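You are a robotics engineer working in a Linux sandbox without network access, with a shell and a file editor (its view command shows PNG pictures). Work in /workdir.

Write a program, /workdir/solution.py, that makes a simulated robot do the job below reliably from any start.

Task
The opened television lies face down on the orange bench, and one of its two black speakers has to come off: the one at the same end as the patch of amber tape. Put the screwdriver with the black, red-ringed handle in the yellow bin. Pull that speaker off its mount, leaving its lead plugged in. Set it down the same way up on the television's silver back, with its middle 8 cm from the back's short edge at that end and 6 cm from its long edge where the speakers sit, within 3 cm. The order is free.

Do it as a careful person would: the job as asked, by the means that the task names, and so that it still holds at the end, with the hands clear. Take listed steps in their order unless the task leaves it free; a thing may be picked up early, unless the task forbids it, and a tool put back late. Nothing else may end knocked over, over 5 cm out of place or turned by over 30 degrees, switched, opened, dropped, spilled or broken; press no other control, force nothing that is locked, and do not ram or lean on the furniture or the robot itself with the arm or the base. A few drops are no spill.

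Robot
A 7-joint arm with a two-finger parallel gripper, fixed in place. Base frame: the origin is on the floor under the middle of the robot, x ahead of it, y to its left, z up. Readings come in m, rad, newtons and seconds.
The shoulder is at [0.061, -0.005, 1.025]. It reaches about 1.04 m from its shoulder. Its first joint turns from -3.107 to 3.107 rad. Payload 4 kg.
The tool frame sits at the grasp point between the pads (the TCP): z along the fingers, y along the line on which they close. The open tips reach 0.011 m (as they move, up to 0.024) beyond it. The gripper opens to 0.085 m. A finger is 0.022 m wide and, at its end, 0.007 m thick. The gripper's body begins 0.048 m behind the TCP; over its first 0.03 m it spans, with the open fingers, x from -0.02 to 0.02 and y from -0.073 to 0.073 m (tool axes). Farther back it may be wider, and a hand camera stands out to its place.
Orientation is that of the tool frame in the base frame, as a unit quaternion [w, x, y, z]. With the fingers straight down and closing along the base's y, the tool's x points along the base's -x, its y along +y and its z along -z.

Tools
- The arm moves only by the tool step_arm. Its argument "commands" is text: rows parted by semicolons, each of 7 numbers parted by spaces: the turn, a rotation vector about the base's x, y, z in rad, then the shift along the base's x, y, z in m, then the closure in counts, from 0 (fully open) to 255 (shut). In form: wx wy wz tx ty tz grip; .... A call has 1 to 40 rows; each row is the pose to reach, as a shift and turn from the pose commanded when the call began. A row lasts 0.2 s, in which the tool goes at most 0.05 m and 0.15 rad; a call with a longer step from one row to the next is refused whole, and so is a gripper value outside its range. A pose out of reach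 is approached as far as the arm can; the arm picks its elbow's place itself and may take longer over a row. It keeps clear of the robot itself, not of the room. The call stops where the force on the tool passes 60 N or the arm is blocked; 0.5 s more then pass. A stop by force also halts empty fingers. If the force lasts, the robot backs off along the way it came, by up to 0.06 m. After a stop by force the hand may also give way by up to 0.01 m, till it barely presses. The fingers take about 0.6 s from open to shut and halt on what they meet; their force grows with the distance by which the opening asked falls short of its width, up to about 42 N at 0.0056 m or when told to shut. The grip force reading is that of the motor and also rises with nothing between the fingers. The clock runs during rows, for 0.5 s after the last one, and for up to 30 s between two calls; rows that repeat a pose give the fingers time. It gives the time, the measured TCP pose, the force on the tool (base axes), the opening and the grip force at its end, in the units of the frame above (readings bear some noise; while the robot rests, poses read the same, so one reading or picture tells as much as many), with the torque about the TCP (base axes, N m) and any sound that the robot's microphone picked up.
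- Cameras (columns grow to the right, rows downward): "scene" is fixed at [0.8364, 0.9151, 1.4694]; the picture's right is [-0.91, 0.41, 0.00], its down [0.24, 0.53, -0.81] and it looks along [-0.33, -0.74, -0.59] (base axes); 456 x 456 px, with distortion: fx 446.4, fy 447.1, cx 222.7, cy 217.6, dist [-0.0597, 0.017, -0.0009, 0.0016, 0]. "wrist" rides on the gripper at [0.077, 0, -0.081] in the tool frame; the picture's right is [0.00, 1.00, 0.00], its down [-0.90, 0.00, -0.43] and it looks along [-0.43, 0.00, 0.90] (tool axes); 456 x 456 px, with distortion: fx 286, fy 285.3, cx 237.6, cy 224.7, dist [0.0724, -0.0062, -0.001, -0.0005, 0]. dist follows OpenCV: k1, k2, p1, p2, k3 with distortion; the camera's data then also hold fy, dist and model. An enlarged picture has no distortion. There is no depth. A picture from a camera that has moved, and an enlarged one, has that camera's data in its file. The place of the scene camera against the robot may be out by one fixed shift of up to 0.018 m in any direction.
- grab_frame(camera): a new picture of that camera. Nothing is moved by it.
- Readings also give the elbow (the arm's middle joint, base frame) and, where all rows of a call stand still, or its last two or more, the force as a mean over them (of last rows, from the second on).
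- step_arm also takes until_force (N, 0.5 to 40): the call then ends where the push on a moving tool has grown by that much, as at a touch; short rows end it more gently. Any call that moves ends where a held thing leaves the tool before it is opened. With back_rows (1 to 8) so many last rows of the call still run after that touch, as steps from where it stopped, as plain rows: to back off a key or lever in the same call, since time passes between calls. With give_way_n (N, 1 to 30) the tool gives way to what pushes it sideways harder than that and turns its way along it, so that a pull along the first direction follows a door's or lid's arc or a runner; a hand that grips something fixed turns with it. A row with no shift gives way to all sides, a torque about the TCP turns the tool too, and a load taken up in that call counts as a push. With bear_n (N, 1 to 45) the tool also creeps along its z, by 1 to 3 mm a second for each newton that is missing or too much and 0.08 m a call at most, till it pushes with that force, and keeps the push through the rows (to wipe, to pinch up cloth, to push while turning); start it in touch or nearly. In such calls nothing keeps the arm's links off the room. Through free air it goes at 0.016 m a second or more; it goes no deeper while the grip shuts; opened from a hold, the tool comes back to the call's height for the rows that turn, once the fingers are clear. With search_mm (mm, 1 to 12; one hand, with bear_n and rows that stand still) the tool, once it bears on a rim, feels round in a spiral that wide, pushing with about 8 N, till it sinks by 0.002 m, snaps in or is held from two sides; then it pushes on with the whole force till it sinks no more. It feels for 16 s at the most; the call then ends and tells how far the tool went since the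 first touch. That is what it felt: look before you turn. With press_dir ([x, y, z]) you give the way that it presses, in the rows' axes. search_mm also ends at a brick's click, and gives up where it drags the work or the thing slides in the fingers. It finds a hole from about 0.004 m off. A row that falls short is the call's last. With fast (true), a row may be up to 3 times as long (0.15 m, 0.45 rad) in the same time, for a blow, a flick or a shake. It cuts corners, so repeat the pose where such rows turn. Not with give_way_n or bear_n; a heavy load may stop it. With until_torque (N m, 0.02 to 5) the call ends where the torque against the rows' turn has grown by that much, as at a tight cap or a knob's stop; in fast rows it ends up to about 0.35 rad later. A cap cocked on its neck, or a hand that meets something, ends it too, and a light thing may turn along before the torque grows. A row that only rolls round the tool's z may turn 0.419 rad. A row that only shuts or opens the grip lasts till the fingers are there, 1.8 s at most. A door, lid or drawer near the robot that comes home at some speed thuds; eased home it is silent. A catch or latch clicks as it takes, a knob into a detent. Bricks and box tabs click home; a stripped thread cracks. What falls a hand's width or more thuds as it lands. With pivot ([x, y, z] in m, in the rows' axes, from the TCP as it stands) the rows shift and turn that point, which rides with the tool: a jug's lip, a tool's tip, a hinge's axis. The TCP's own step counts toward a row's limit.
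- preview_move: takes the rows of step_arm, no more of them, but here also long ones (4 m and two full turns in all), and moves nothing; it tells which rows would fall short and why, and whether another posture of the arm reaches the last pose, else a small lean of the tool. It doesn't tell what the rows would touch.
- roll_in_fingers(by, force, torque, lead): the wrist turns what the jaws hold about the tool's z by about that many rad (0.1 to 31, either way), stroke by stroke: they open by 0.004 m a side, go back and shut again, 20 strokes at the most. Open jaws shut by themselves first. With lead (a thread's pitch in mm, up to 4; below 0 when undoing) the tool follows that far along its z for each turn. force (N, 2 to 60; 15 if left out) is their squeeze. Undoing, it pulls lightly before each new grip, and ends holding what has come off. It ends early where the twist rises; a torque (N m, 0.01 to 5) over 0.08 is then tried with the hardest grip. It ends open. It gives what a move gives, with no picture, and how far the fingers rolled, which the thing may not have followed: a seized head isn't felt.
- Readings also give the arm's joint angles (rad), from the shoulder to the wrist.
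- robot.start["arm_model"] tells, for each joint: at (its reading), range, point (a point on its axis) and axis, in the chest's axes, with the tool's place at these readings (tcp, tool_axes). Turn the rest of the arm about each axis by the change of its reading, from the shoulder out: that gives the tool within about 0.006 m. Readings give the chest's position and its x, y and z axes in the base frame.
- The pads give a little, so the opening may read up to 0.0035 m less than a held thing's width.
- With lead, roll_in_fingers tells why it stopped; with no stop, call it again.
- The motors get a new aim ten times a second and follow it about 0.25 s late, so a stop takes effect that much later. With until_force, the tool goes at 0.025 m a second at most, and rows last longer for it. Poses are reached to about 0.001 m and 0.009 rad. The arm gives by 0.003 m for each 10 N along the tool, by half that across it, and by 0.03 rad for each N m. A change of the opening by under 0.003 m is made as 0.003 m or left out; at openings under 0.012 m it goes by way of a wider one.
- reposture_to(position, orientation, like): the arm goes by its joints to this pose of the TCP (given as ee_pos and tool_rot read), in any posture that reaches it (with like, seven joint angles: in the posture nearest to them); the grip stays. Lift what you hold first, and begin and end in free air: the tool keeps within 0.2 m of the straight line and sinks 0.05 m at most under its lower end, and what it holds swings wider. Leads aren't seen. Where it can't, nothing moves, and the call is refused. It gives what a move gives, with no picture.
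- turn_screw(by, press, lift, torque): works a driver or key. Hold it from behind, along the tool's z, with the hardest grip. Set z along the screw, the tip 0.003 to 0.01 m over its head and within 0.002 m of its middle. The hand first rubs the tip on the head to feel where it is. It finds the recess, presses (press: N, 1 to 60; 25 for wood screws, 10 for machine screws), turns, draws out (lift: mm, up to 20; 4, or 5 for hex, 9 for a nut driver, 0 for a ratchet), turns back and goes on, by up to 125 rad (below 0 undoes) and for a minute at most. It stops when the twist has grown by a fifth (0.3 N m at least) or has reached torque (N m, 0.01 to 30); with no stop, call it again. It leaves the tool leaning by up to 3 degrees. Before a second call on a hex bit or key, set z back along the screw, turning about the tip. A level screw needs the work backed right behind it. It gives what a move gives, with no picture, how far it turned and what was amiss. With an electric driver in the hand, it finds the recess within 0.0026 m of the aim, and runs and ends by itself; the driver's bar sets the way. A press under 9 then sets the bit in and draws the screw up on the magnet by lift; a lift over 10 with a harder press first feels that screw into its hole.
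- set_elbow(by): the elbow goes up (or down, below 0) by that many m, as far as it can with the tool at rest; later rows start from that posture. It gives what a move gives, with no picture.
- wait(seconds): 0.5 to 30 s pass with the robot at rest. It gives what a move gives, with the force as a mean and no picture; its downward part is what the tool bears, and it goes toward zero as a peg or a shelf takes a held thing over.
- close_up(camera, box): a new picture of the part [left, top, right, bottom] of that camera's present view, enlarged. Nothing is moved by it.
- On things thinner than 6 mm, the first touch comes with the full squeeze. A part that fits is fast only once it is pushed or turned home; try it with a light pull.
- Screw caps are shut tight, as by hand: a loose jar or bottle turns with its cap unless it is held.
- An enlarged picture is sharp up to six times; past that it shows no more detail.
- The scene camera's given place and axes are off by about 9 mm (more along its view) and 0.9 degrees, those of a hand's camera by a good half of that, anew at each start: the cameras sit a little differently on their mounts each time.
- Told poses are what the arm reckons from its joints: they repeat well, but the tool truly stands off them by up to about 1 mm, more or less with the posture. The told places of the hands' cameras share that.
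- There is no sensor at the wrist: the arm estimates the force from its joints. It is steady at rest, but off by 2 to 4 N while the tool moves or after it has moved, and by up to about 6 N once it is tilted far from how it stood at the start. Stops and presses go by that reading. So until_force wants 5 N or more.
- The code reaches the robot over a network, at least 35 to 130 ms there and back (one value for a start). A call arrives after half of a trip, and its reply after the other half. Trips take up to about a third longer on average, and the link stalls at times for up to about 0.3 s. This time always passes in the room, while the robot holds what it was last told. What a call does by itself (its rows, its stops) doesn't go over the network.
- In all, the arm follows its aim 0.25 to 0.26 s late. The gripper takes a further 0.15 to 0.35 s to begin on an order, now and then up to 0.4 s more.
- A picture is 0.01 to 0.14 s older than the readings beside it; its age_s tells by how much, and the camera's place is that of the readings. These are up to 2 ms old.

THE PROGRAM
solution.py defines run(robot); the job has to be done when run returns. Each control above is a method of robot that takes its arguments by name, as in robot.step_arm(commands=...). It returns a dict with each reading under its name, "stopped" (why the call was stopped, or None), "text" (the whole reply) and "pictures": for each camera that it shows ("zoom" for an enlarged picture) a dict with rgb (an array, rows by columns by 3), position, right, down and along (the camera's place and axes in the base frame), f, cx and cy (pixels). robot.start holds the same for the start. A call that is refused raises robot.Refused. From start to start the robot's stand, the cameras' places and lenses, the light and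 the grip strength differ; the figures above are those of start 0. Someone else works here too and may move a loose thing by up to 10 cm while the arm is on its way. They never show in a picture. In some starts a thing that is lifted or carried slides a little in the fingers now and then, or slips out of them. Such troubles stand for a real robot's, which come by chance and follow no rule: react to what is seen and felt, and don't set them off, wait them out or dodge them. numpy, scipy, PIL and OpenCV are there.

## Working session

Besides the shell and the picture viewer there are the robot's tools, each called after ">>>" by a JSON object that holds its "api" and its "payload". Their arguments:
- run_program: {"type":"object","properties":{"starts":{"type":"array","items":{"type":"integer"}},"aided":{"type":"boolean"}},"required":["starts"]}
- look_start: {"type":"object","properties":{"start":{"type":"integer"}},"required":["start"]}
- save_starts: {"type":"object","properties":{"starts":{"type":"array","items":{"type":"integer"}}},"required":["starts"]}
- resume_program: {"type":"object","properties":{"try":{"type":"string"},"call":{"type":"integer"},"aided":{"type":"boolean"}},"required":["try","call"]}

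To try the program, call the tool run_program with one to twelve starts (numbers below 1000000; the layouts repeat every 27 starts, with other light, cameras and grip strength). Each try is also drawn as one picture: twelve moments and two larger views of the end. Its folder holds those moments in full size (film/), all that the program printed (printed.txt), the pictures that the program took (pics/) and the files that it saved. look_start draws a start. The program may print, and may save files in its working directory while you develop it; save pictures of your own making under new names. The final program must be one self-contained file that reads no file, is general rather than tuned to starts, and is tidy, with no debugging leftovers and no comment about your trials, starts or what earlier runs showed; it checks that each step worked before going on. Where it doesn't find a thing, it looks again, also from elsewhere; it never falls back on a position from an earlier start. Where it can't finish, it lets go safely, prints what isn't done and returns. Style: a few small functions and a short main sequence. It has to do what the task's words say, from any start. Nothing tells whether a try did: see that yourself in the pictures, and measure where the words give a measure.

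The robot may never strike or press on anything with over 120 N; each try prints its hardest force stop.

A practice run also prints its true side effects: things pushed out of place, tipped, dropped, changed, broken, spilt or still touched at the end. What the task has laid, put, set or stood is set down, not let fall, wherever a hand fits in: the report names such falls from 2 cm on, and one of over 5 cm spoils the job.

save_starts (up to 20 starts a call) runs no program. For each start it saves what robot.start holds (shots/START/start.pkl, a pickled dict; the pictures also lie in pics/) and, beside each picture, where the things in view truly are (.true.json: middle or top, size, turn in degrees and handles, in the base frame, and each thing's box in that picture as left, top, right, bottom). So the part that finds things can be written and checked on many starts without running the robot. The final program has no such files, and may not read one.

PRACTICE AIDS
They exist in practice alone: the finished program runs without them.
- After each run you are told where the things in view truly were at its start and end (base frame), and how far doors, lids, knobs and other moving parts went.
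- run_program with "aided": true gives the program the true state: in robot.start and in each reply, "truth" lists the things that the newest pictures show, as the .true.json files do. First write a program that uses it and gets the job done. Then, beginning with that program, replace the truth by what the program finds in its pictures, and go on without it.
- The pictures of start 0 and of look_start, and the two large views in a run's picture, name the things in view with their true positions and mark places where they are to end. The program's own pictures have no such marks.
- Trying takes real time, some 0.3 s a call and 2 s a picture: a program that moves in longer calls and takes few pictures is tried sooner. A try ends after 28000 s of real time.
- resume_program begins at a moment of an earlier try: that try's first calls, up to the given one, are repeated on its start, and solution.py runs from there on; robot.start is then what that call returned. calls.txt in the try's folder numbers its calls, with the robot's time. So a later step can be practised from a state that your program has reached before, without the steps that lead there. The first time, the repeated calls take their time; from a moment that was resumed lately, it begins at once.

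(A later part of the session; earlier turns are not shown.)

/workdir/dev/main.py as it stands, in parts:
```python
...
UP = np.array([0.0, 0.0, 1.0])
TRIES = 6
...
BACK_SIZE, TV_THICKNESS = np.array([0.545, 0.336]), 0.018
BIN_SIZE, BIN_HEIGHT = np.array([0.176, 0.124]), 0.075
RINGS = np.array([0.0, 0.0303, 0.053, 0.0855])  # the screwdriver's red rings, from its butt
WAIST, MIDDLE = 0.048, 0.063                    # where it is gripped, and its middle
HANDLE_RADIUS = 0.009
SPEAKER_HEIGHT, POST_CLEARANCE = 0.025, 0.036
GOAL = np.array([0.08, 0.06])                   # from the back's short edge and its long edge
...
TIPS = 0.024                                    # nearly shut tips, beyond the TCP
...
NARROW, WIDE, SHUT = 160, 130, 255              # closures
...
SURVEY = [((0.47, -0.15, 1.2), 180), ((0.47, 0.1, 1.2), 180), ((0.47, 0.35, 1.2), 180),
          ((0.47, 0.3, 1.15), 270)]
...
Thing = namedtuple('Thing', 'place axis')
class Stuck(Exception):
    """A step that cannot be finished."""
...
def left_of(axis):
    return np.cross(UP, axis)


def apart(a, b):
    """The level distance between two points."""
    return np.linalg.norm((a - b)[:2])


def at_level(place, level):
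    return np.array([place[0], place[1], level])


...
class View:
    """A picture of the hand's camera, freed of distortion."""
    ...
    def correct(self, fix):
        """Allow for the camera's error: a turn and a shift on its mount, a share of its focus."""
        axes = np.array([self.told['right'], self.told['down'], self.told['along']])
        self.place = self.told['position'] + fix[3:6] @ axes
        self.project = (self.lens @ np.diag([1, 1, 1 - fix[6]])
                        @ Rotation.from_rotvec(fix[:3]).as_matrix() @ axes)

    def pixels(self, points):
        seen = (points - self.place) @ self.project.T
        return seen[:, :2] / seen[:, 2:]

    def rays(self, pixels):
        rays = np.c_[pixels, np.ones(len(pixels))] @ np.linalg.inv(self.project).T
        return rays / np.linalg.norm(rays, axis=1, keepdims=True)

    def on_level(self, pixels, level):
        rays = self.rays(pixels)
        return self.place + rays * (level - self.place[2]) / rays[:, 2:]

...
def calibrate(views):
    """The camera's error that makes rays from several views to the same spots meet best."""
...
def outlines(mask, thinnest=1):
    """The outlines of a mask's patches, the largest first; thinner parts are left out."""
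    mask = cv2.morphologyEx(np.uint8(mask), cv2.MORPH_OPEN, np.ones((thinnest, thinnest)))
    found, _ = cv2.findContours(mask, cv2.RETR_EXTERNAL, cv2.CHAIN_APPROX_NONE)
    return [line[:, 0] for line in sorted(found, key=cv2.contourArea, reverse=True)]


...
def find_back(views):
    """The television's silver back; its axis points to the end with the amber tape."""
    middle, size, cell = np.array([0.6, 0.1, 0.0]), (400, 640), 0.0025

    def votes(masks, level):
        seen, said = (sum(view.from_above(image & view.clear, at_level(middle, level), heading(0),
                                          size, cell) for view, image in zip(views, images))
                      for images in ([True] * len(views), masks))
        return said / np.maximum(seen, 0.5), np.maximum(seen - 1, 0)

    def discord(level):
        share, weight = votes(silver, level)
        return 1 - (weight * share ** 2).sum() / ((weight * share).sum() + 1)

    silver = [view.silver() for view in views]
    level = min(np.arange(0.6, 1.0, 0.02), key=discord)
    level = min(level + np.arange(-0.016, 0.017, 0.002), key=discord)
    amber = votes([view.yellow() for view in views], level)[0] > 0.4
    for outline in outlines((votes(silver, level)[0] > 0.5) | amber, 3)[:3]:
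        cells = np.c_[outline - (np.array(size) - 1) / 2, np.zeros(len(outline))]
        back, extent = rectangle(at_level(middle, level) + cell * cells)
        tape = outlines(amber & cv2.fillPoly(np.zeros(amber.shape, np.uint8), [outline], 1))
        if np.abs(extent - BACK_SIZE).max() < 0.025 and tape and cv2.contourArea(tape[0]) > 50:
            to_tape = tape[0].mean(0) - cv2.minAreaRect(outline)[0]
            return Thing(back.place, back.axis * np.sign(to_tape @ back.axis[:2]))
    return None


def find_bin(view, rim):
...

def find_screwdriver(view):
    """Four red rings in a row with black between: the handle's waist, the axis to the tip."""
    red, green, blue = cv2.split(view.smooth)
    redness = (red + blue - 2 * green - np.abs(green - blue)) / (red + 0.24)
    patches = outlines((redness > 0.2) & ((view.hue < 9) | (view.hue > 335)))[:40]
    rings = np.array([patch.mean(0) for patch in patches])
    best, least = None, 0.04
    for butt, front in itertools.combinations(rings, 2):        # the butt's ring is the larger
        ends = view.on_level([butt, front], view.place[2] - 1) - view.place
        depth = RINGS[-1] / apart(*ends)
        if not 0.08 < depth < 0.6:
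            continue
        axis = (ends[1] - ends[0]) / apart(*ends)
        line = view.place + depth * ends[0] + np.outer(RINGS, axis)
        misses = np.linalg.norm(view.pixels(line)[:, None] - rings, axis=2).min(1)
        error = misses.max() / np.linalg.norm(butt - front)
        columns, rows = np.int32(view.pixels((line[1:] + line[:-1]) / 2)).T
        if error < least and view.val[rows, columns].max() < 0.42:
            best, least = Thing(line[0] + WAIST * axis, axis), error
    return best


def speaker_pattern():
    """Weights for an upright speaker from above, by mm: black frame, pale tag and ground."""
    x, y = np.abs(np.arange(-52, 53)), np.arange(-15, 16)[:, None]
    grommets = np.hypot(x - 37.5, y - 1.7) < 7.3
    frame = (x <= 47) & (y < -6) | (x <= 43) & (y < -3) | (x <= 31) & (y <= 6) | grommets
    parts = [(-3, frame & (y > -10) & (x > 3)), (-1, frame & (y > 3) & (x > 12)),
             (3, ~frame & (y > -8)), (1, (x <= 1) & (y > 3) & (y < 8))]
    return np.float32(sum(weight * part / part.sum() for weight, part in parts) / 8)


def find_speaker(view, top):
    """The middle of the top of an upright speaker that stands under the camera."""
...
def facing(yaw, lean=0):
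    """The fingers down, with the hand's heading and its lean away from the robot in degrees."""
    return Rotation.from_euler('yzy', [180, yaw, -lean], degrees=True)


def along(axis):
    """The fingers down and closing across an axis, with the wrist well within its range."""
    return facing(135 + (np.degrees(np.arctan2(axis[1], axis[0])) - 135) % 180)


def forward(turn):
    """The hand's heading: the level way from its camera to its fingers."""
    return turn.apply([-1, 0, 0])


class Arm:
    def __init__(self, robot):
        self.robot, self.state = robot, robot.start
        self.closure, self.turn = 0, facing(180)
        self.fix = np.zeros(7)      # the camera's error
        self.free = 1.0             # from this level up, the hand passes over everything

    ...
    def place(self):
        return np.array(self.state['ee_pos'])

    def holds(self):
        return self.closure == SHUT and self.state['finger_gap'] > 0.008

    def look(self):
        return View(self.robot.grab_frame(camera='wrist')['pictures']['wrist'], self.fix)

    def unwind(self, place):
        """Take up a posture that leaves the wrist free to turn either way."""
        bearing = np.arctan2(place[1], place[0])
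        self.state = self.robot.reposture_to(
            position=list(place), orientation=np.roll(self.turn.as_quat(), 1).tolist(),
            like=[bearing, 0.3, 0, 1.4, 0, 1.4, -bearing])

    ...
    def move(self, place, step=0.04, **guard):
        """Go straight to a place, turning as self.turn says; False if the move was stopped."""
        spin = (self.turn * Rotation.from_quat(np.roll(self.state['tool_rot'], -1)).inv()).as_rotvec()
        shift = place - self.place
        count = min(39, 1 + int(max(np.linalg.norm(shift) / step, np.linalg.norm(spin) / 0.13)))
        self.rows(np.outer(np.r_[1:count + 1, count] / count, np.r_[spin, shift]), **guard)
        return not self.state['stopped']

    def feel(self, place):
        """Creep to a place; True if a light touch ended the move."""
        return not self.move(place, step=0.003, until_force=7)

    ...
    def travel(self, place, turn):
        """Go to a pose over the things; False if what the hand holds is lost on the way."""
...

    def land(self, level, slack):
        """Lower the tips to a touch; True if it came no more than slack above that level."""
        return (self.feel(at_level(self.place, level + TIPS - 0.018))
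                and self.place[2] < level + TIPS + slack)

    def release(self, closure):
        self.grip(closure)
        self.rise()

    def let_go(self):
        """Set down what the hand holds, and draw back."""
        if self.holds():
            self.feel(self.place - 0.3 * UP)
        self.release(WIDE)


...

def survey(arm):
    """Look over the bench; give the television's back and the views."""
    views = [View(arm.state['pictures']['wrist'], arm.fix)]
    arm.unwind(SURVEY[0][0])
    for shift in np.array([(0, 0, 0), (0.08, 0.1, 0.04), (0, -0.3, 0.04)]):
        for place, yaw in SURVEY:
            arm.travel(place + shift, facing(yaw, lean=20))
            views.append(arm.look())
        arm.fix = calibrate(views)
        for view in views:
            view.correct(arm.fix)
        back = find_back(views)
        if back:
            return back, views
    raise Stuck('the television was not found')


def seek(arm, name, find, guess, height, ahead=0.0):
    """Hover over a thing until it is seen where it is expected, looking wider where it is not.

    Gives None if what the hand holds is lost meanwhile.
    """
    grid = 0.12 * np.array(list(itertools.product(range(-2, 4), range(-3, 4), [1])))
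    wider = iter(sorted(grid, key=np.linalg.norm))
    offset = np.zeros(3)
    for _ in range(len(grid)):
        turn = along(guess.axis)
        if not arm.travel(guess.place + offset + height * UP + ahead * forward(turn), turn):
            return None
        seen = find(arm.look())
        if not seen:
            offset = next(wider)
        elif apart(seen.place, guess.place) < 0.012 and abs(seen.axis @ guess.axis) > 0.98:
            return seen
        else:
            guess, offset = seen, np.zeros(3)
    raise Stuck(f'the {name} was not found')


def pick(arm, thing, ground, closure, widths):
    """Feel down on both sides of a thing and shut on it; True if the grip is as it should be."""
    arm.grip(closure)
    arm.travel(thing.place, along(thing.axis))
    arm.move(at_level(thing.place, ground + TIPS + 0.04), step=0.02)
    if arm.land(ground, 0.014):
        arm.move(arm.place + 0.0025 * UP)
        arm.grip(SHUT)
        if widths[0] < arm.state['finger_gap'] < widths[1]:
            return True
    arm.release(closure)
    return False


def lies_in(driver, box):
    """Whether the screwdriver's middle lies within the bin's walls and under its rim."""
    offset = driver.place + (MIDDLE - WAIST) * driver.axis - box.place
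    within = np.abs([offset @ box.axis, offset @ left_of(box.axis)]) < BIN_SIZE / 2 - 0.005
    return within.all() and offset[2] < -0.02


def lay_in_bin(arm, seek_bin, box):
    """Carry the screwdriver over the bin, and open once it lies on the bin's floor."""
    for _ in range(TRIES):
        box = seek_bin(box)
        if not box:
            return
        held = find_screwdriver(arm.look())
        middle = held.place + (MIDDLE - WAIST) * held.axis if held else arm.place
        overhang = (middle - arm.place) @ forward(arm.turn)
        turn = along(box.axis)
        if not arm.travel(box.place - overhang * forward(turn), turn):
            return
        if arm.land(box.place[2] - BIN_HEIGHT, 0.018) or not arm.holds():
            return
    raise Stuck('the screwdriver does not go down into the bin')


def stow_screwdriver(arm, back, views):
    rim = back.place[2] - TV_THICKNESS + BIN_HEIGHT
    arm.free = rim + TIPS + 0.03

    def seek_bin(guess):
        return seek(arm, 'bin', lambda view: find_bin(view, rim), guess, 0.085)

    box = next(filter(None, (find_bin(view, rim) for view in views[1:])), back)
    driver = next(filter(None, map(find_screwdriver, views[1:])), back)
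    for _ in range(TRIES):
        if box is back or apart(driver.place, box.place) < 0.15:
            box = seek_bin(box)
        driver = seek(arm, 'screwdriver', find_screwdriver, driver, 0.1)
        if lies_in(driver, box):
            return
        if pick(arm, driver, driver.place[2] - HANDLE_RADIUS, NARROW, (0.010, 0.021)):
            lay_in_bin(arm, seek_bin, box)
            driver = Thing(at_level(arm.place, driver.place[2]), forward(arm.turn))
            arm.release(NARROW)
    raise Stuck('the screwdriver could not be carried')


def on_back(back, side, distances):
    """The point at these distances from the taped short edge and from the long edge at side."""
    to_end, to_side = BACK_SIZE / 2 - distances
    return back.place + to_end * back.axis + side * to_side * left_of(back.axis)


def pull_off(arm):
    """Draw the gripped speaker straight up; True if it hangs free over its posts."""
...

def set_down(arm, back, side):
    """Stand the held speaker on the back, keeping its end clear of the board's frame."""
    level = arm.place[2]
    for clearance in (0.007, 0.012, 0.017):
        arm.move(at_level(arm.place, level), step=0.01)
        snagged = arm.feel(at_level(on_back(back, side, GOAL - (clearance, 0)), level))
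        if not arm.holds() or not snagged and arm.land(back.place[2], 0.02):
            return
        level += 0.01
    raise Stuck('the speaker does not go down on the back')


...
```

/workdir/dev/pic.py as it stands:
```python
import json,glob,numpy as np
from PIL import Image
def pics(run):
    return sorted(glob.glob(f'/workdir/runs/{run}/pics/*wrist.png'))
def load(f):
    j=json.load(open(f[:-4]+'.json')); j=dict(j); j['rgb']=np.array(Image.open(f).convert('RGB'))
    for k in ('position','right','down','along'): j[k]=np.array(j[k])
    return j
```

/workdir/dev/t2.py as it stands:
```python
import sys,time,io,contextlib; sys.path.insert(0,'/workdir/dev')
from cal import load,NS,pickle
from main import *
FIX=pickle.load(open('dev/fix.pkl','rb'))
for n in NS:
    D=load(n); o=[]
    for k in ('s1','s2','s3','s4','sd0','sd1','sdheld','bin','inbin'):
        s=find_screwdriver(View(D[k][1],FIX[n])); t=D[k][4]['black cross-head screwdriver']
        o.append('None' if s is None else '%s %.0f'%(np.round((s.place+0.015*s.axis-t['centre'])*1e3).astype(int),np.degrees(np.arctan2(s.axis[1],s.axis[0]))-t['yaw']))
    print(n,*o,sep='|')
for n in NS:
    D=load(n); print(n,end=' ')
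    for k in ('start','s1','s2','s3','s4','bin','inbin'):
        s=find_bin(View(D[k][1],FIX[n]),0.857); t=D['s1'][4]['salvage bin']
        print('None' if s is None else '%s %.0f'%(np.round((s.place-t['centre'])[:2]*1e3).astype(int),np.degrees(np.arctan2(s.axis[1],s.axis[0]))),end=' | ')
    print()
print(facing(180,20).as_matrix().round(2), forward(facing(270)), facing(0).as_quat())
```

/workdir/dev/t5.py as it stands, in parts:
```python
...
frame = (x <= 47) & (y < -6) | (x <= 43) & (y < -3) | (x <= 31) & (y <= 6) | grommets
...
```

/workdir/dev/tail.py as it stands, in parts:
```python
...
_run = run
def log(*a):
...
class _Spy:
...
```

View /workdir/dev/m0.png

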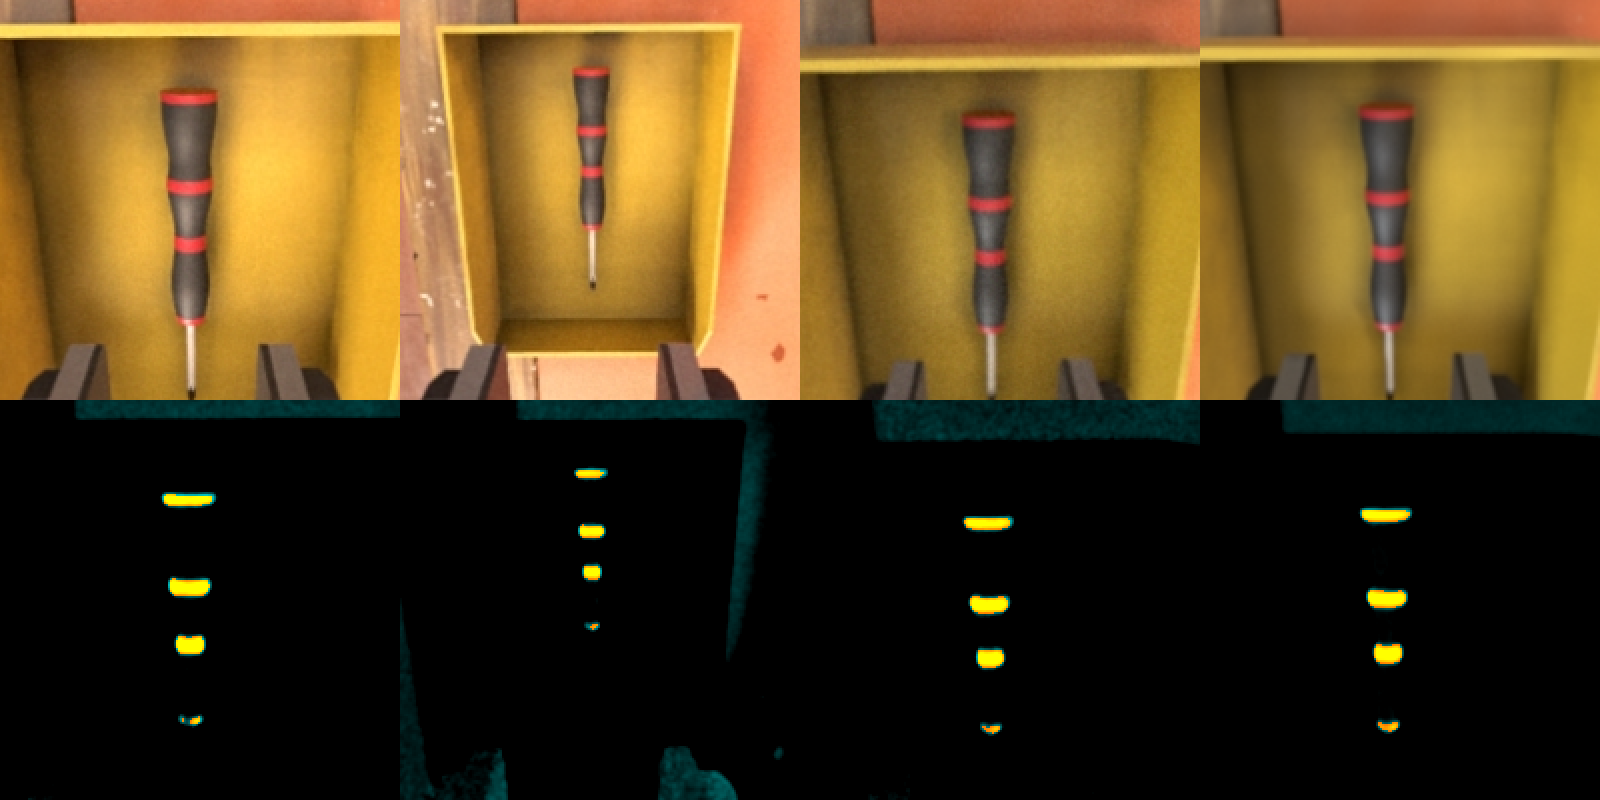

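```bash
cd /workdir && python3 - <<'E'
s=open('dev/main.py').read()
a=s.index('def find_screwdriver'); b=s.index('def speaker_pattern')
s=s[:a]+'''def find_screwdriver(view):
    """Three red rings in a row on a black handle: its waist, and the axis to the tip."""
    red, green, blue = cv2.split(view.smooth)
    redness = (red + blue - 2 * green - np.abs(green - blue)) / (red + 0.24)
    patches = outlines((redness > 0.2) & ((view.hue < 9) | (view.hue > 335)))[:30]
    rings = np.array([patch.mean(0) for patch in sorted(patches, key=len, reverse=True)])
    best, least = None, 0.05
    for butt, third in itertools.combinations(rings, 2):        # the butt's ring is the wider
        ends = view.on_level([butt, third], view.place[2] - 1) - view.place
        span = apart(*ends)
        if not 0.08 * span < RINGS[2] < 0.6 * span:
            continue
        start, axis = view.place + ends[0] * RINGS[2] / span, (ends[1] - ends[0]) / span
        spots = view.pixels(start + np.outer(np.r_[RINGS, BLACK], axis))
        error = np.linalg.norm(rings - spots[1], axis=1).min() / np.linalg.norm(butt - third)
        columns, rows = np.int32(spots.round()).clip(0, len(red) - 1).T
        colours = view.smooth[rows, columns]
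        bright, tint = colours.max(1), np.ptp(colours, axis=1)
        if error < least and bright[3:].max() < bright[:3].max() and tint[3:].max() < 0.14:
            best, least = Thing(start + WAIST * axis, axis), error
    return best


'''+s[b:]
s=s.replace("""RINGS = np.array([0.0, 0.0303, 0.053, 0.0855])  # the screwdriver's red rings, from its butt
WAIST, MIDDLE = 0.048, 0.063                    # where it is gripped, and its middle
""","""RINGS = (0.0, 0.0303, 0.053)                    # along the screwdriver from its butt: red,
BLACK = (0.01, 0.02, 0.041, 0.064, 0.074)       # black,
WAIST, MIDDLE = 0.048, 0.063                    # where it is gripped, and its middle
""")
open('dev/main.py','w').write(s)
E
python3 dev/t2.py | head -11
cat > dev/t6.py <<'E'
import sys,glob,collections; sys.path.insert(0,'/workdir/dev')
import pic,re
from main import *
for d in sorted(glob.glob('/workdir/runs/01[0-9]_start*')):
    r=d.split('/')[-1]; F=pic.pics(r); V=[View(pic.load(f),np.zeros(7)) for f in F]
    fix=calibrate(V[:5])
    L=open(d+'/log.txt').read(); b=np.array([float(x) for x in re.search(r'find_back \(array\(\[(.*?)\]',L).group(1).split(',')])
    off=np.r_[np.round((b[:2]-[0.637,0.351])/0.05)*0.05,0]
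    o=[]
    for i,v in enumerate(V):
        v.correct(fix); s=find_screwdriver(v)
        if not s: o.append('-'); continue
        m=s.place+0.015*s.axis; ang=np.degrees(np.arctan2(s.axis[1],s.axis[0]))
        for tag,p,a in (('T',np.array([0.587,0.136,0.807])+off,-150),('B',np.array([0.62,-0.23,0.79])+off,-90),('H',np.array([0.62,-0.245,0.928])+off,-90)):
            if np.linalg.norm(m-p)<0.035 and abs(ang-a)<10: o.append(f'{tag}{(m-p)[2]*1e3:.0f}'); break
        else: o.append(f'?{i}{m.round(2)}{ang:.0f}')
    print(r[9:],*o)
E
python3 dev/t6.py
```

```text
10|[ 4 -4  7] 1|None|None|None|[ 2  2 -4] 0|[ 1  1 -4] 1|[1 3 1] -1|[2 3 1] 1|[ 2  1 -7] 0
11|[ 5 -3  9] 3|None|None|None|[3 1 3] 1|[2 0 3] 0|[ 2 -1  1] -0|None|None
12|None|[ 3  1 -1] 1|None|None|[2 1 2] 1|[0 0 2] 0|[2 3 6] -2|[4 2 6] 2|[ 0  0 -2] -0
13|[ 3 -2  5] 2|None|[ 0 -4 -9] -1|[ 2 -5 -8] -2|[ 1 -1  2] 0|[ 0 -2  1] 0|[1 2 7] -2|[5 1 6] 3|[ 0 -2 -4] 0
14|[ 2 -7 18] 3|None|None|None|[3 0 8] 1|[ 2 -1  8] 0|[ 3  1 13] -1|[ 4  0 12] 3|[ 1 -1  4] 0
17|[ 3 -6 10] 2|[ 3  4 -9] 1|None|None|[ 1  2 -1] 0|[-1  1 -2] 0|[0 3 3] -1|[-1  1  1] -0|[ 0  0 -5] -0
19|[ 2 -3  8] 1|None|None|None|[0 2 1] 0|[0 2 1] 1|[0 4 5] -1|[0 2 4] -0|[ 0  1 -3] 1
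20|[ 3 -6 11] 2|None|None|None|[3 0 0] 1|[ 2 -1  0] 1|[2 0 4] -1|[1 1 5] 1|[ 1  0 -3] -0
24|[ 3 -7 11] 1|[ 3 -1 -1] 1|None|None|[ 3 -1  3] -0|[ 1 -2  2] 0|[1 0 7] -2|[ 1 -1  6] -1|[ 0 -2 -2] -1
25|[ 2 -8 17] 2|None|None|None|[4 1 6] 1|[2 0 5] 0|[4 0 9] -0|[ 4  2 10] 2|[2 0 1] -0
29|[ 2 -8 11] 3|None|None|None|[ 0 -1 -1] 0|[-1 -2 -1] 0|[-1  1  4] -2|[-1  0  3] -0|[-1 -1 -3] 0
30 - T6 T-6 T-10 - T2 H2 H2 B-0 B-1 - -
11 - T6 - T-17 - T0 ?6[0.5  0.16 0.81]-162 ?7[0.5  0.16 0.81]-161 H2 H2 B-2 B-3 - -
13 T14 T4 - T-10 - T-0 H2 H2 B-1 B-3 - -
41 ?0[0.57 0.14 0.82]25 T3 - - - T-6 H-9 H-9 B-9 B-9 B-12 - -
42 - T18 - - - T8 H18 H18 B6 B6 - -
43 - T14 T0 T-12 ?4[ 1.09 -0.28  0.85]-51 T5 H9 H9 B3 B2 - -
44 T17 T9 - - T-8 T-2 H-4 H-4 B-4 B-4 - -
45 - T3 T-6 - - T-2 H-1 H-1 B-3 B-3 - -
46 - T11 T-5 - - T-1 H1 H1 B-2 B-3 - -
47 - T12 - - ?4[ 0.84 -0.02  1.01]143 T0 H-0 H-1 B-2 B-3 - -
48 - T11 T2 T-9 - T3 H3 H4 B1 B0 B-2 B-4 - - B-2 - - - - - - - B-11 - - - - B4 - - - - - - - - - - - - - - - B-5 - - - - - - -
49 - T6 - - - T-4 H-9 H-9 B-7 B-6 B-11 - -
50 - T2 - T-14 ?4[0.65 0.16 1.11]-53 T0 H0 H0 B-2 B-4 - -
51 T20 T8 T-3 T-12 - T-1 H-1 H-0 B-3 B-4 - -
52 - T11 - - - T-0 H-0 H-0 B-2 B-4 - -
```

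```bash
cd /workdir && python3 - <<'E'
s=open('dev/main.py').read()
a=s.index('def find_screwdriver'); b=s.index('def speaker_pattern')
s=s[:a]+'''def find_screwdriver(view):
    """Three red rings in a row on a black handle: its waist, and the axis to the tip."""
    red, green, blue = cv2.split(view.smooth)
    redness = (red + blue - 2 * green - np.abs(green - blue)) / (red + 0.24)
    patches = outlines((redness > 0.2) & ((view.hue < 9) | (view.hue > 335)))[:30]
    spots = np.array([patch.mean(0) for patch in patches])
    widths = np.array([2 * cv2.minEnclosingCircle(patch)[1] + 1 for patch in patches])
    best, least = None, 0.05
    for butt, third in itertools.permutations(spots, 2):
        ends = view.on_level([butt, third], view.place[2] - 1) - view.place
        span = apart(*ends)
        if not 0.08 * span < RINGS[2] < 0.6 * span:
            continue
        start, axis = view.place + ends[0] * RINGS[2] / span, (ends[1] - ends[0]) / span
        rings = start + np.outer(RINGS, axis)
        misses = np.linalg.norm(view.pixels(rings)[:, None] - spots, axis=2)
        error = misses.min(1).max() / np.linalg.norm(butt - third)
        sizes = widths[misses.argmin(1)] * ((rings - view.place) @ view.project[2]) / view.lens[0, 0]
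        columns, rows = np.int32(view.pixels(start + np.outer(BLACK, axis)).round()).clip(0, len(red) - 1).T
        black = (view.val[rows, columns] < 0.6) & ((view.sat * view.val)[rows, columns] < 0.15)
        if error < least and np.abs(sizes / RING_WIDTHS - 1).max() < 0.35 and black.sum() >= 4:
            best, least = Thing(start + WAIST * axis, axis), error
            SZ[:] = sizes / RING_WIDTHS
    return best


'''+s[b:]
s=s.replace("HANDLE_RADIUS = 0.009\n","RING_WIDTHS, HANDLE_RADIUS = (0.019, 0.016, 0.0115), 0.009\nSZ=np.zeros(3)\n")
open('dev/main.py','w').write(s)
t=open('dev/t6.py').read()
t=t.replace("        m=s.place+","        A.append(np.r_[v.place[2]-s.place[2],SZ]); m=s.place+").replace("for d in sorted","A=[]\nfor d in sorted")
t+="A=np.array(A)\nfor lo,hi in ((0,.12),(.12,.25),(.25,.7)): print(np.percentile(A[(A[:,0]>lo)&(A[:,0]<hi),1:],[0,50,100],axis=0).T.round(2).tolist())\n"
open('dev/t6.py','w').write(t)
E
python3 dev/t2.py | head -11 | cut -c1-70; python3 dev/t6.py
```

```text
10|[ 4 -4  7] 1|[ 5  3 -3] -1|None|[  7  -2 -12] -2|[ 2  2 -4] 0|[ 1  
11|[ 5 -3  9] 3|[ 4  2 -3] 2|[  3  -3 -12] 0|[ 4 -2 -8] -2|[3 1 3] 1|[
12|None|[ 3  1 -1] 1|[  2  -3 -13] -2|[ 3 -1 -6] -3|[2 1 2] 1|[0 0 2] 
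13|[ 3 -2  5] 2|[ 1  0 -5] 1|[ 0 -4 -9] -1|[ 2 -5 -8] -2|[ 1 -1  2] 0|
14|[ 2 -7 18] 3|None|[ 2 -5 -9] -1|None|[3 0 8] 1|[ 2 -1  8] 0|[ 3  1 
17|[ 3 -6 10] 2|[ 3  4 -9] 1|None|None|[ 1  2 -1] 0|[-1  1 -2] 0|None|
19|[ 2 -3  8] 1|None|[  1  -2 -14] -2|None|[0 2 1] 0|[0 2 1] 1|[0 4 5]
20|[ 3 -6 11] 2|[3 0 0] 0|None|None|[3 0 0] 1|[ 2 -1  0] 1|[2 0 4] -1|
24|[ 3 -7 11] 1|[ 3 -1 -1] 1|[  3  -5 -10] -2|[ 4 -4 -6] -3|[ 3 -1  3]
25|[ 2 -8 17] 2|None|None|None|[4 1 6] 1|[2 0 5] 0|[4 0 9] -0|None|[2 
29|[ 2 -8 11] 3|[ 1  0 -3] 1|None|None|[ 0 -1 -1] 0|[-1 -2 -1] 0|[-1  
30 T19 T6 T-6 T-10 T-10 T2 H2 H2 B-0 B-1 - -
11 T13 T6 T-9 T-17 T-11 T0 ?6[0.5  0.16 0.81]-162 ?7[0.5  0.16 0.81]-161 H2 H2 B-2 B-3 - -
13 T14 T4 T-5 T-10 T-6 T-0 - - B-1 B-3 - -
41 - T3 - T-25 - T-6 H-9 H-9 B-9 B-9 B-12 - -
42 - T18 T4 - - T8 H18 H18 B6 B6 - -
43 - T14 T0 T-12 T-5 T5 - H9 B3 B2 - -
44 T17 T9 T-5 T-13 T-8 T-2 H-4 H-4 B-4 B-4 - -
45 T0 T3 T-6 T-13 T-12 T-2 H-1 H-1 B-3 B-3 - -
46 - T11 T-5 T-11 T-8 T-1 H1 H1 B-2 B-3 - -
47 - T12 - - - T0 - - B-2 B-3 - -
48 T10 - T2 T-9 T-8 T3 H3 H4 B1 B0 B-2 B-4 - - B-2 - - - - - - - B-11 - - - - B4 - - - - - - - - - - - - - - - - - - - - - - -
49 - T6 T-6 - - T-4 - - B-7 B-6 B-11 - -
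50 - T2 T-12 T-14 - T0 - H0 B-2 B-4 - -
51 T20 T8 T-3 T-12 T-7 T-1 H-1 H-0 B-3 B-4 - -
52 - T11 - - - T-0 H-0 H-0 B-2 B-4 - -
[[0.96, 0.98, 1.01], [0.96, 0.99, 1.02], [0.66, 0.71, 0.98]]
[[0.85, 0.93, 1.04], [0.88, 0.97, 1.06], [0.97, 1.02, 1.13]]
[[0.65, 0.83, 1.07], [0.86, 1.0, 1.18], [0.93, 1.08, 1.35]]
```

```bash
cd /workdir && python3 - <<'E'
s=open('dev/main.py').read()
def rep(a,b):
    global s
    assert s.count(a)==1,a
    s=s.replace(a,b)
rep("SZ=np.zeros(3)\n","")
rep("            SZ[:] = sizes / RING_WIDTHS\n","")
rep("""        sizes = widths[misses.argmin(1)] * ((rings - view.place) @ view.project[2]) / view.lens[0, 0]
        columns, rows = np.int32(view.pixels(start + np.outer(BLACK, axis)).round()).clip(0, len(red) - 1).T
        black = (view.val[rows, columns] < 0.6) & ((view.sat * view.val)[rows, columns] < 0.15)
        if error < least and np.abs(sizes / RING_WIDTHS - 1).max() < 0.35 and black.sum() >= 4:
""","""        sizes = widths[misses.argmin(1)] / (RING_WIDTHS * view.scale(rings))
        columns, rows = np.int32(view.pixels(start + np.outer(BLACK, axis)).round()).T
        if (error < least and sizes[:2].min() > 0.65 and sizes.max() < 1.35
                and black.take(rows * black.shape[1] + columns, mode='clip').sum() >= 4):
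""")
rep("""    best, least = None, 0.05
""","""    black = (view.val < 0.6) & (view.sat * view.val < 0.15)
    best, least = None, 0.05
""")
rep("""    def rays(self, pixels):""","""    def scale(self, points):
        \"\"\"Pixels to the metre at these points.\"\"\"
        return self.lens[0, 0] / ((points - self.place) @ self.project[2])

    def rays(self, pixels):""")
a=s.index('    def land('); b=s.index('    def release(')
s=s[:a]+'''    def land(self, level):
        """Lower the tips to a touch; True if it came near that level."""
        touched = self.feel(at_level(self.place, level + TIPS - 0.025))
        return touched and self.place[2] < level + TIPS + 0.017

'''+s[b:]
rep("arm.land(ground, 0.014)","arm.land(ground)")
rep("arm.land(box.place[2] - BIN_HEIGHT, 0.018)","arm.land(box.place[2] - BIN_HEIGHT)")
a=s.index('def seek('); b=s.index('def pick(')
s=s[:a]+'''def seek(arm, name, find, guess, height, ahead=0.0):
    """Hover over a thing until it is seen where it is expected, looking wider where it is not.

    Gives None if what the hand holds is lost meanwhile.
    """
    grid = 0.12 * np.array(list(itertools.product(range(-2, 4), range(-3, 4), [1])))
    wider = [offset for offset in sorted(grid, key=np.linalg.norm)
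             if 0.3 < apart(guess.place, -offset) < 0.85]
    offset = np.zeros(3)
    for _ in range(len(grid)):
        turn = along(guess.axis)
        if not arm.travel(guess.place + offset + height * UP + ahead * forward(turn), turn):
            return None
        seen = find(arm.look())
        if seen and apart(seen.place, guess.place) < 0.012 and abs(seen.axis @ guess.axis) > 0.98:
            return seen
        if seen:
            guess, offset = seen, np.zeros(3)
        elif wider:
            offset = wider.pop(0)
        else:
            break
    raise Stuck(f'the {name} was not found')


'''+s[b:]
a=s.index('def set_down(')
s=s[:a]+'''def set_down(arm, back, side, ground):
    """Stand the held speaker on the back, keeping its end clear of the board's frame."""
    level = arm.place[2]
    for clearance in (0.007, 0.012, 0.017):
        snagged = arm.feel(at_level(on_back(back, side, GOAL - (clearance, 0)), level))
        if not arm.holds() or not snagged and arm.land(ground):
            return
        level += 0.008
        arm.move(at_level(arm.place, level), step=0.01)
    raise Stuck('the speaker does not go down on the back')


def move_speaker(arm, back):
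    top = back.place[2] + SPEAKER_HEIGHT

    def find(view):
        seen = find_speaker(view, top)
        return seen if seen and (seen.place - back.place) @ back.axis > 0 else None

    def seek_speaker(place, axis):
        return seek(arm, 'speaker', find, Thing(at_level(place, top), axis), 0.14, ahead=0.055)

    nearer = -np.sign(back.place @ left_of(back.axis))
    speaker = seek_speaker(on_back(back, nearer, (BACK_SIZE[0] / 4, 0.02)), back.axis)
    side = np.sign((speaker.place - back.place) @ left_of(back.axis))
    goal = on_back(back, side, GOAL)
    driver = find_screwdriver(arm.look())
    if driver and apart(driver.place, goal) < 0.08:
        raise Stuck('the screwdriver lies in its way')
    for _ in range(TRIES):
        if pick(arm, speaker, back.place[2], WIDE, (0.018, 0.027)):
            ground = arm.place[2] - TIPS
            if pull_off(arm):
                set_down(arm, back, side, ground)
            arm.release(WIDE)
        speaker = seek_speaker(arm.place, speaker.axis)
        if apart(speaker.place, goal) < 0.022:
            return
    raise Stuck('the speaker could not be carried')


def attempt(arm, job, step, *things):
    """Do one part of the job; where it cannot be finished, let go and say so."""
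    try:
        result = step(arm, *things)
    except (Stuck, arm.robot.Refused) as reason:
        arm.let_go()
        print(f'Not done: {job}; {reason}.')
        return None
    return result


def run(robot):
    arm = Arm(robot)
    back = attempt(arm, 'the whole job', survey)
    if back:
        attempt(arm, 'putting the screwdriver in the bin', stow_screwdriver, back)
        attempt(arm, 'moving the speaker', move_speaker, back)
'''
rep("""        result = step(arm, *things)
""","""        return step(arm, *things)
""")
rep("""        return None
    return result
""","""        return None
""")
a=s.index('def survey('); b=s.index('def seek(')
s=s[:a]+'''def survey(arm):
    """Look over the bench, learn the camera's error and find the television's back."""
    arm.views = [View(arm.state['pictures']['wrist'], arm.fix)]
    arm.unwind(SURVEY[0][0])
    for shift in np.array([(0, 0, 0), (0.08, 0.1, 0.04), (0, -0.3, 0.04)]):
        for place, yaw in SURVEY:
            arm.travel(place + shift, facing(yaw, lean=20))
            arm.views.append(arm.look())
        arm.fix = calibrate(arm.views)
        for view in arm.views:
            view.correct(arm.fix)
        back = find_back(arm.views)
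        if back:
            arm.free = rim_level(back) + TIPS + 0.03
            return back
    raise Stuck('the television was not found')


def rim_level(back):
    return back.place[2] - TV_THICKNESS + BIN_HEIGHT


'''+s[b:]
rep("""def stow_screwdriver(arm, back, views):
    rim = back.place[2] - TV_THICKNESS + BIN_HEIGHT
    arm.free = rim + TIPS + 0.03
""","""def stow_screwdriver(arm, back):
    rim = rim_level(back)
""")
rep("for view in views[1:])), back)","for view in arm.views[1:])), back)")
rep("map(find_screwdriver, views[1:])","map(find_screwdriver, arm.views[1:])")
rep("""        self.fix = np.zeros(7)      # the camera's error
""","""        self.views = []             # of the whole bench
        self.fix = np.zeros(7)      # the camera's error
""")
rep("""        if lies_in(driver, box):
            return
""","""        if lies_in(driver, box):
            print('The screwdriver lies in the bin.')
            return
""")
rep("""        if apart(speaker.place, goal) < 0.022:
            return
""","""        if apart(speaker.place, goal) < 0.022:
            print(f'The speaker stands {1000 * apart(speaker.place, goal):.0f} mm from its place.')
            return
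""")
open('dev/main.py','w').write(s)
t=open('dev/t6.py').read()
t=t.replace("A.append(np.r_[v.place[2]-s.place[2],SZ]); ","").split("A=np.array(A)")[0]
open('dev/t6.py','w').write(t)
E
python3 dev/t6.py | cut -c1-90
```

```text
30 T19 T6 T-6 T-10 T-10 T2 H2 H2 B-0 B-1 - -
11 T13 T6 T-9 T-17 T-11 T0 ?6[0.5  0.16 0.81]-162 ?7[0.5  0.16 0.81]-161 H2 H2 B-2 B-3 - -
13 T14 T4 T-5 T-10 T-6 T-0 H2 H2 B-1 B-3 - -
41 ?0[0.57 0.14 0.82]25 T3 - T-25 - T-6 H-9 H-9 B-9 B-9 B-12 - -
42 - T18 T4 - - T8 H18 H18 B6 B6 - -
43 - T14 T0 T-12 T-5 T5 H9 H9 B3 B2 - -
44 T17 T9 T-5 T-13 T-8 T-2 H-4 H-4 B-4 B-4 - -
45 T0 T3 T-6 T-13 T-12 T-2 H-1 H-1 B-3 B-3 - -
46 - T11 T-5 T-11 T-8 T-1 H1 H1 B-2 B-3 - -
47 - T12 - - - T0 H-0 H-1 B-2 B-3 - -
48 T10 - T2 T-9 T-8 T3 H3 H4 B1 B0 B-2 B-4 - - B-2 - - - - - - - B-11 - - - - B4 - - - - -
49 - T6 T-6 - - T-4 H-9 H-9 B-7 B-6 B-11 - -
50 - T2 T-12 T-14 - T0 H0 H0 B-2 B-4 - -
51 T20 T8 T-3 T-12 T-7 T-1 H-1 H-0 B-3 B-4 - -
52 - T11 - - - T-0 H-0 H-0 B-2 B-4 - -
```

```bash
cd /workdir && cat > dev/drop.py <<'E'


# ---- development: let go once of each thing, at a random row of its carry
class _Drop:
    def __init__(s, r):
        s.r = r; s.gap = 1; s.left = set(_WHICH)
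        s.rng = np.random.default_rng(int(r.start['pictures']['wrist']['rgb'].sum()))
    def __getattr__(s, k): return getattr(s.r, k)
    def step_arm(s, commands, **kw):
        rows = [r.split() for r in commands.split(';')]
        last = np.array(rows[-1], float)
        kind = 'sd' if 0.01 < s.gap < 0.018 else 'sp' if 0.018 < s.gap < 0.027 else None
        if last[6] == 255 and kind in s.left and np.hypot(*last[3:5]) > 0.05:
            s.left.discard(kind)
            k = int(s.rng.integers(0, len(rows) - 2))
            log('DROP', kind, k, len(rows))
            rows = rows[:k] + [r[:6] + [{'sd': '190', 'sp': '172'}[kind]] for r in rows[k:k + 3]]
            s.r.step_arm(commands=';'.join(' '.join(r) for r in rows), **kw)
            r = dict(s.r.step_arm(commands='0 0 0 0 0 0 255')); r['stopped'] = 'left the tool'
        else:
            r = s.r.step_arm(commands=commands, **kw)
        s.gap = r['finger_gap']
        return r
_WHICH = ('sd', 'sp')
def run(robot):
    _run(_Spy(_Drop(robot)))
E
cat dev/main.py dev/tail.py dev/drop.py > solution.py
```

```text
(no output)
```

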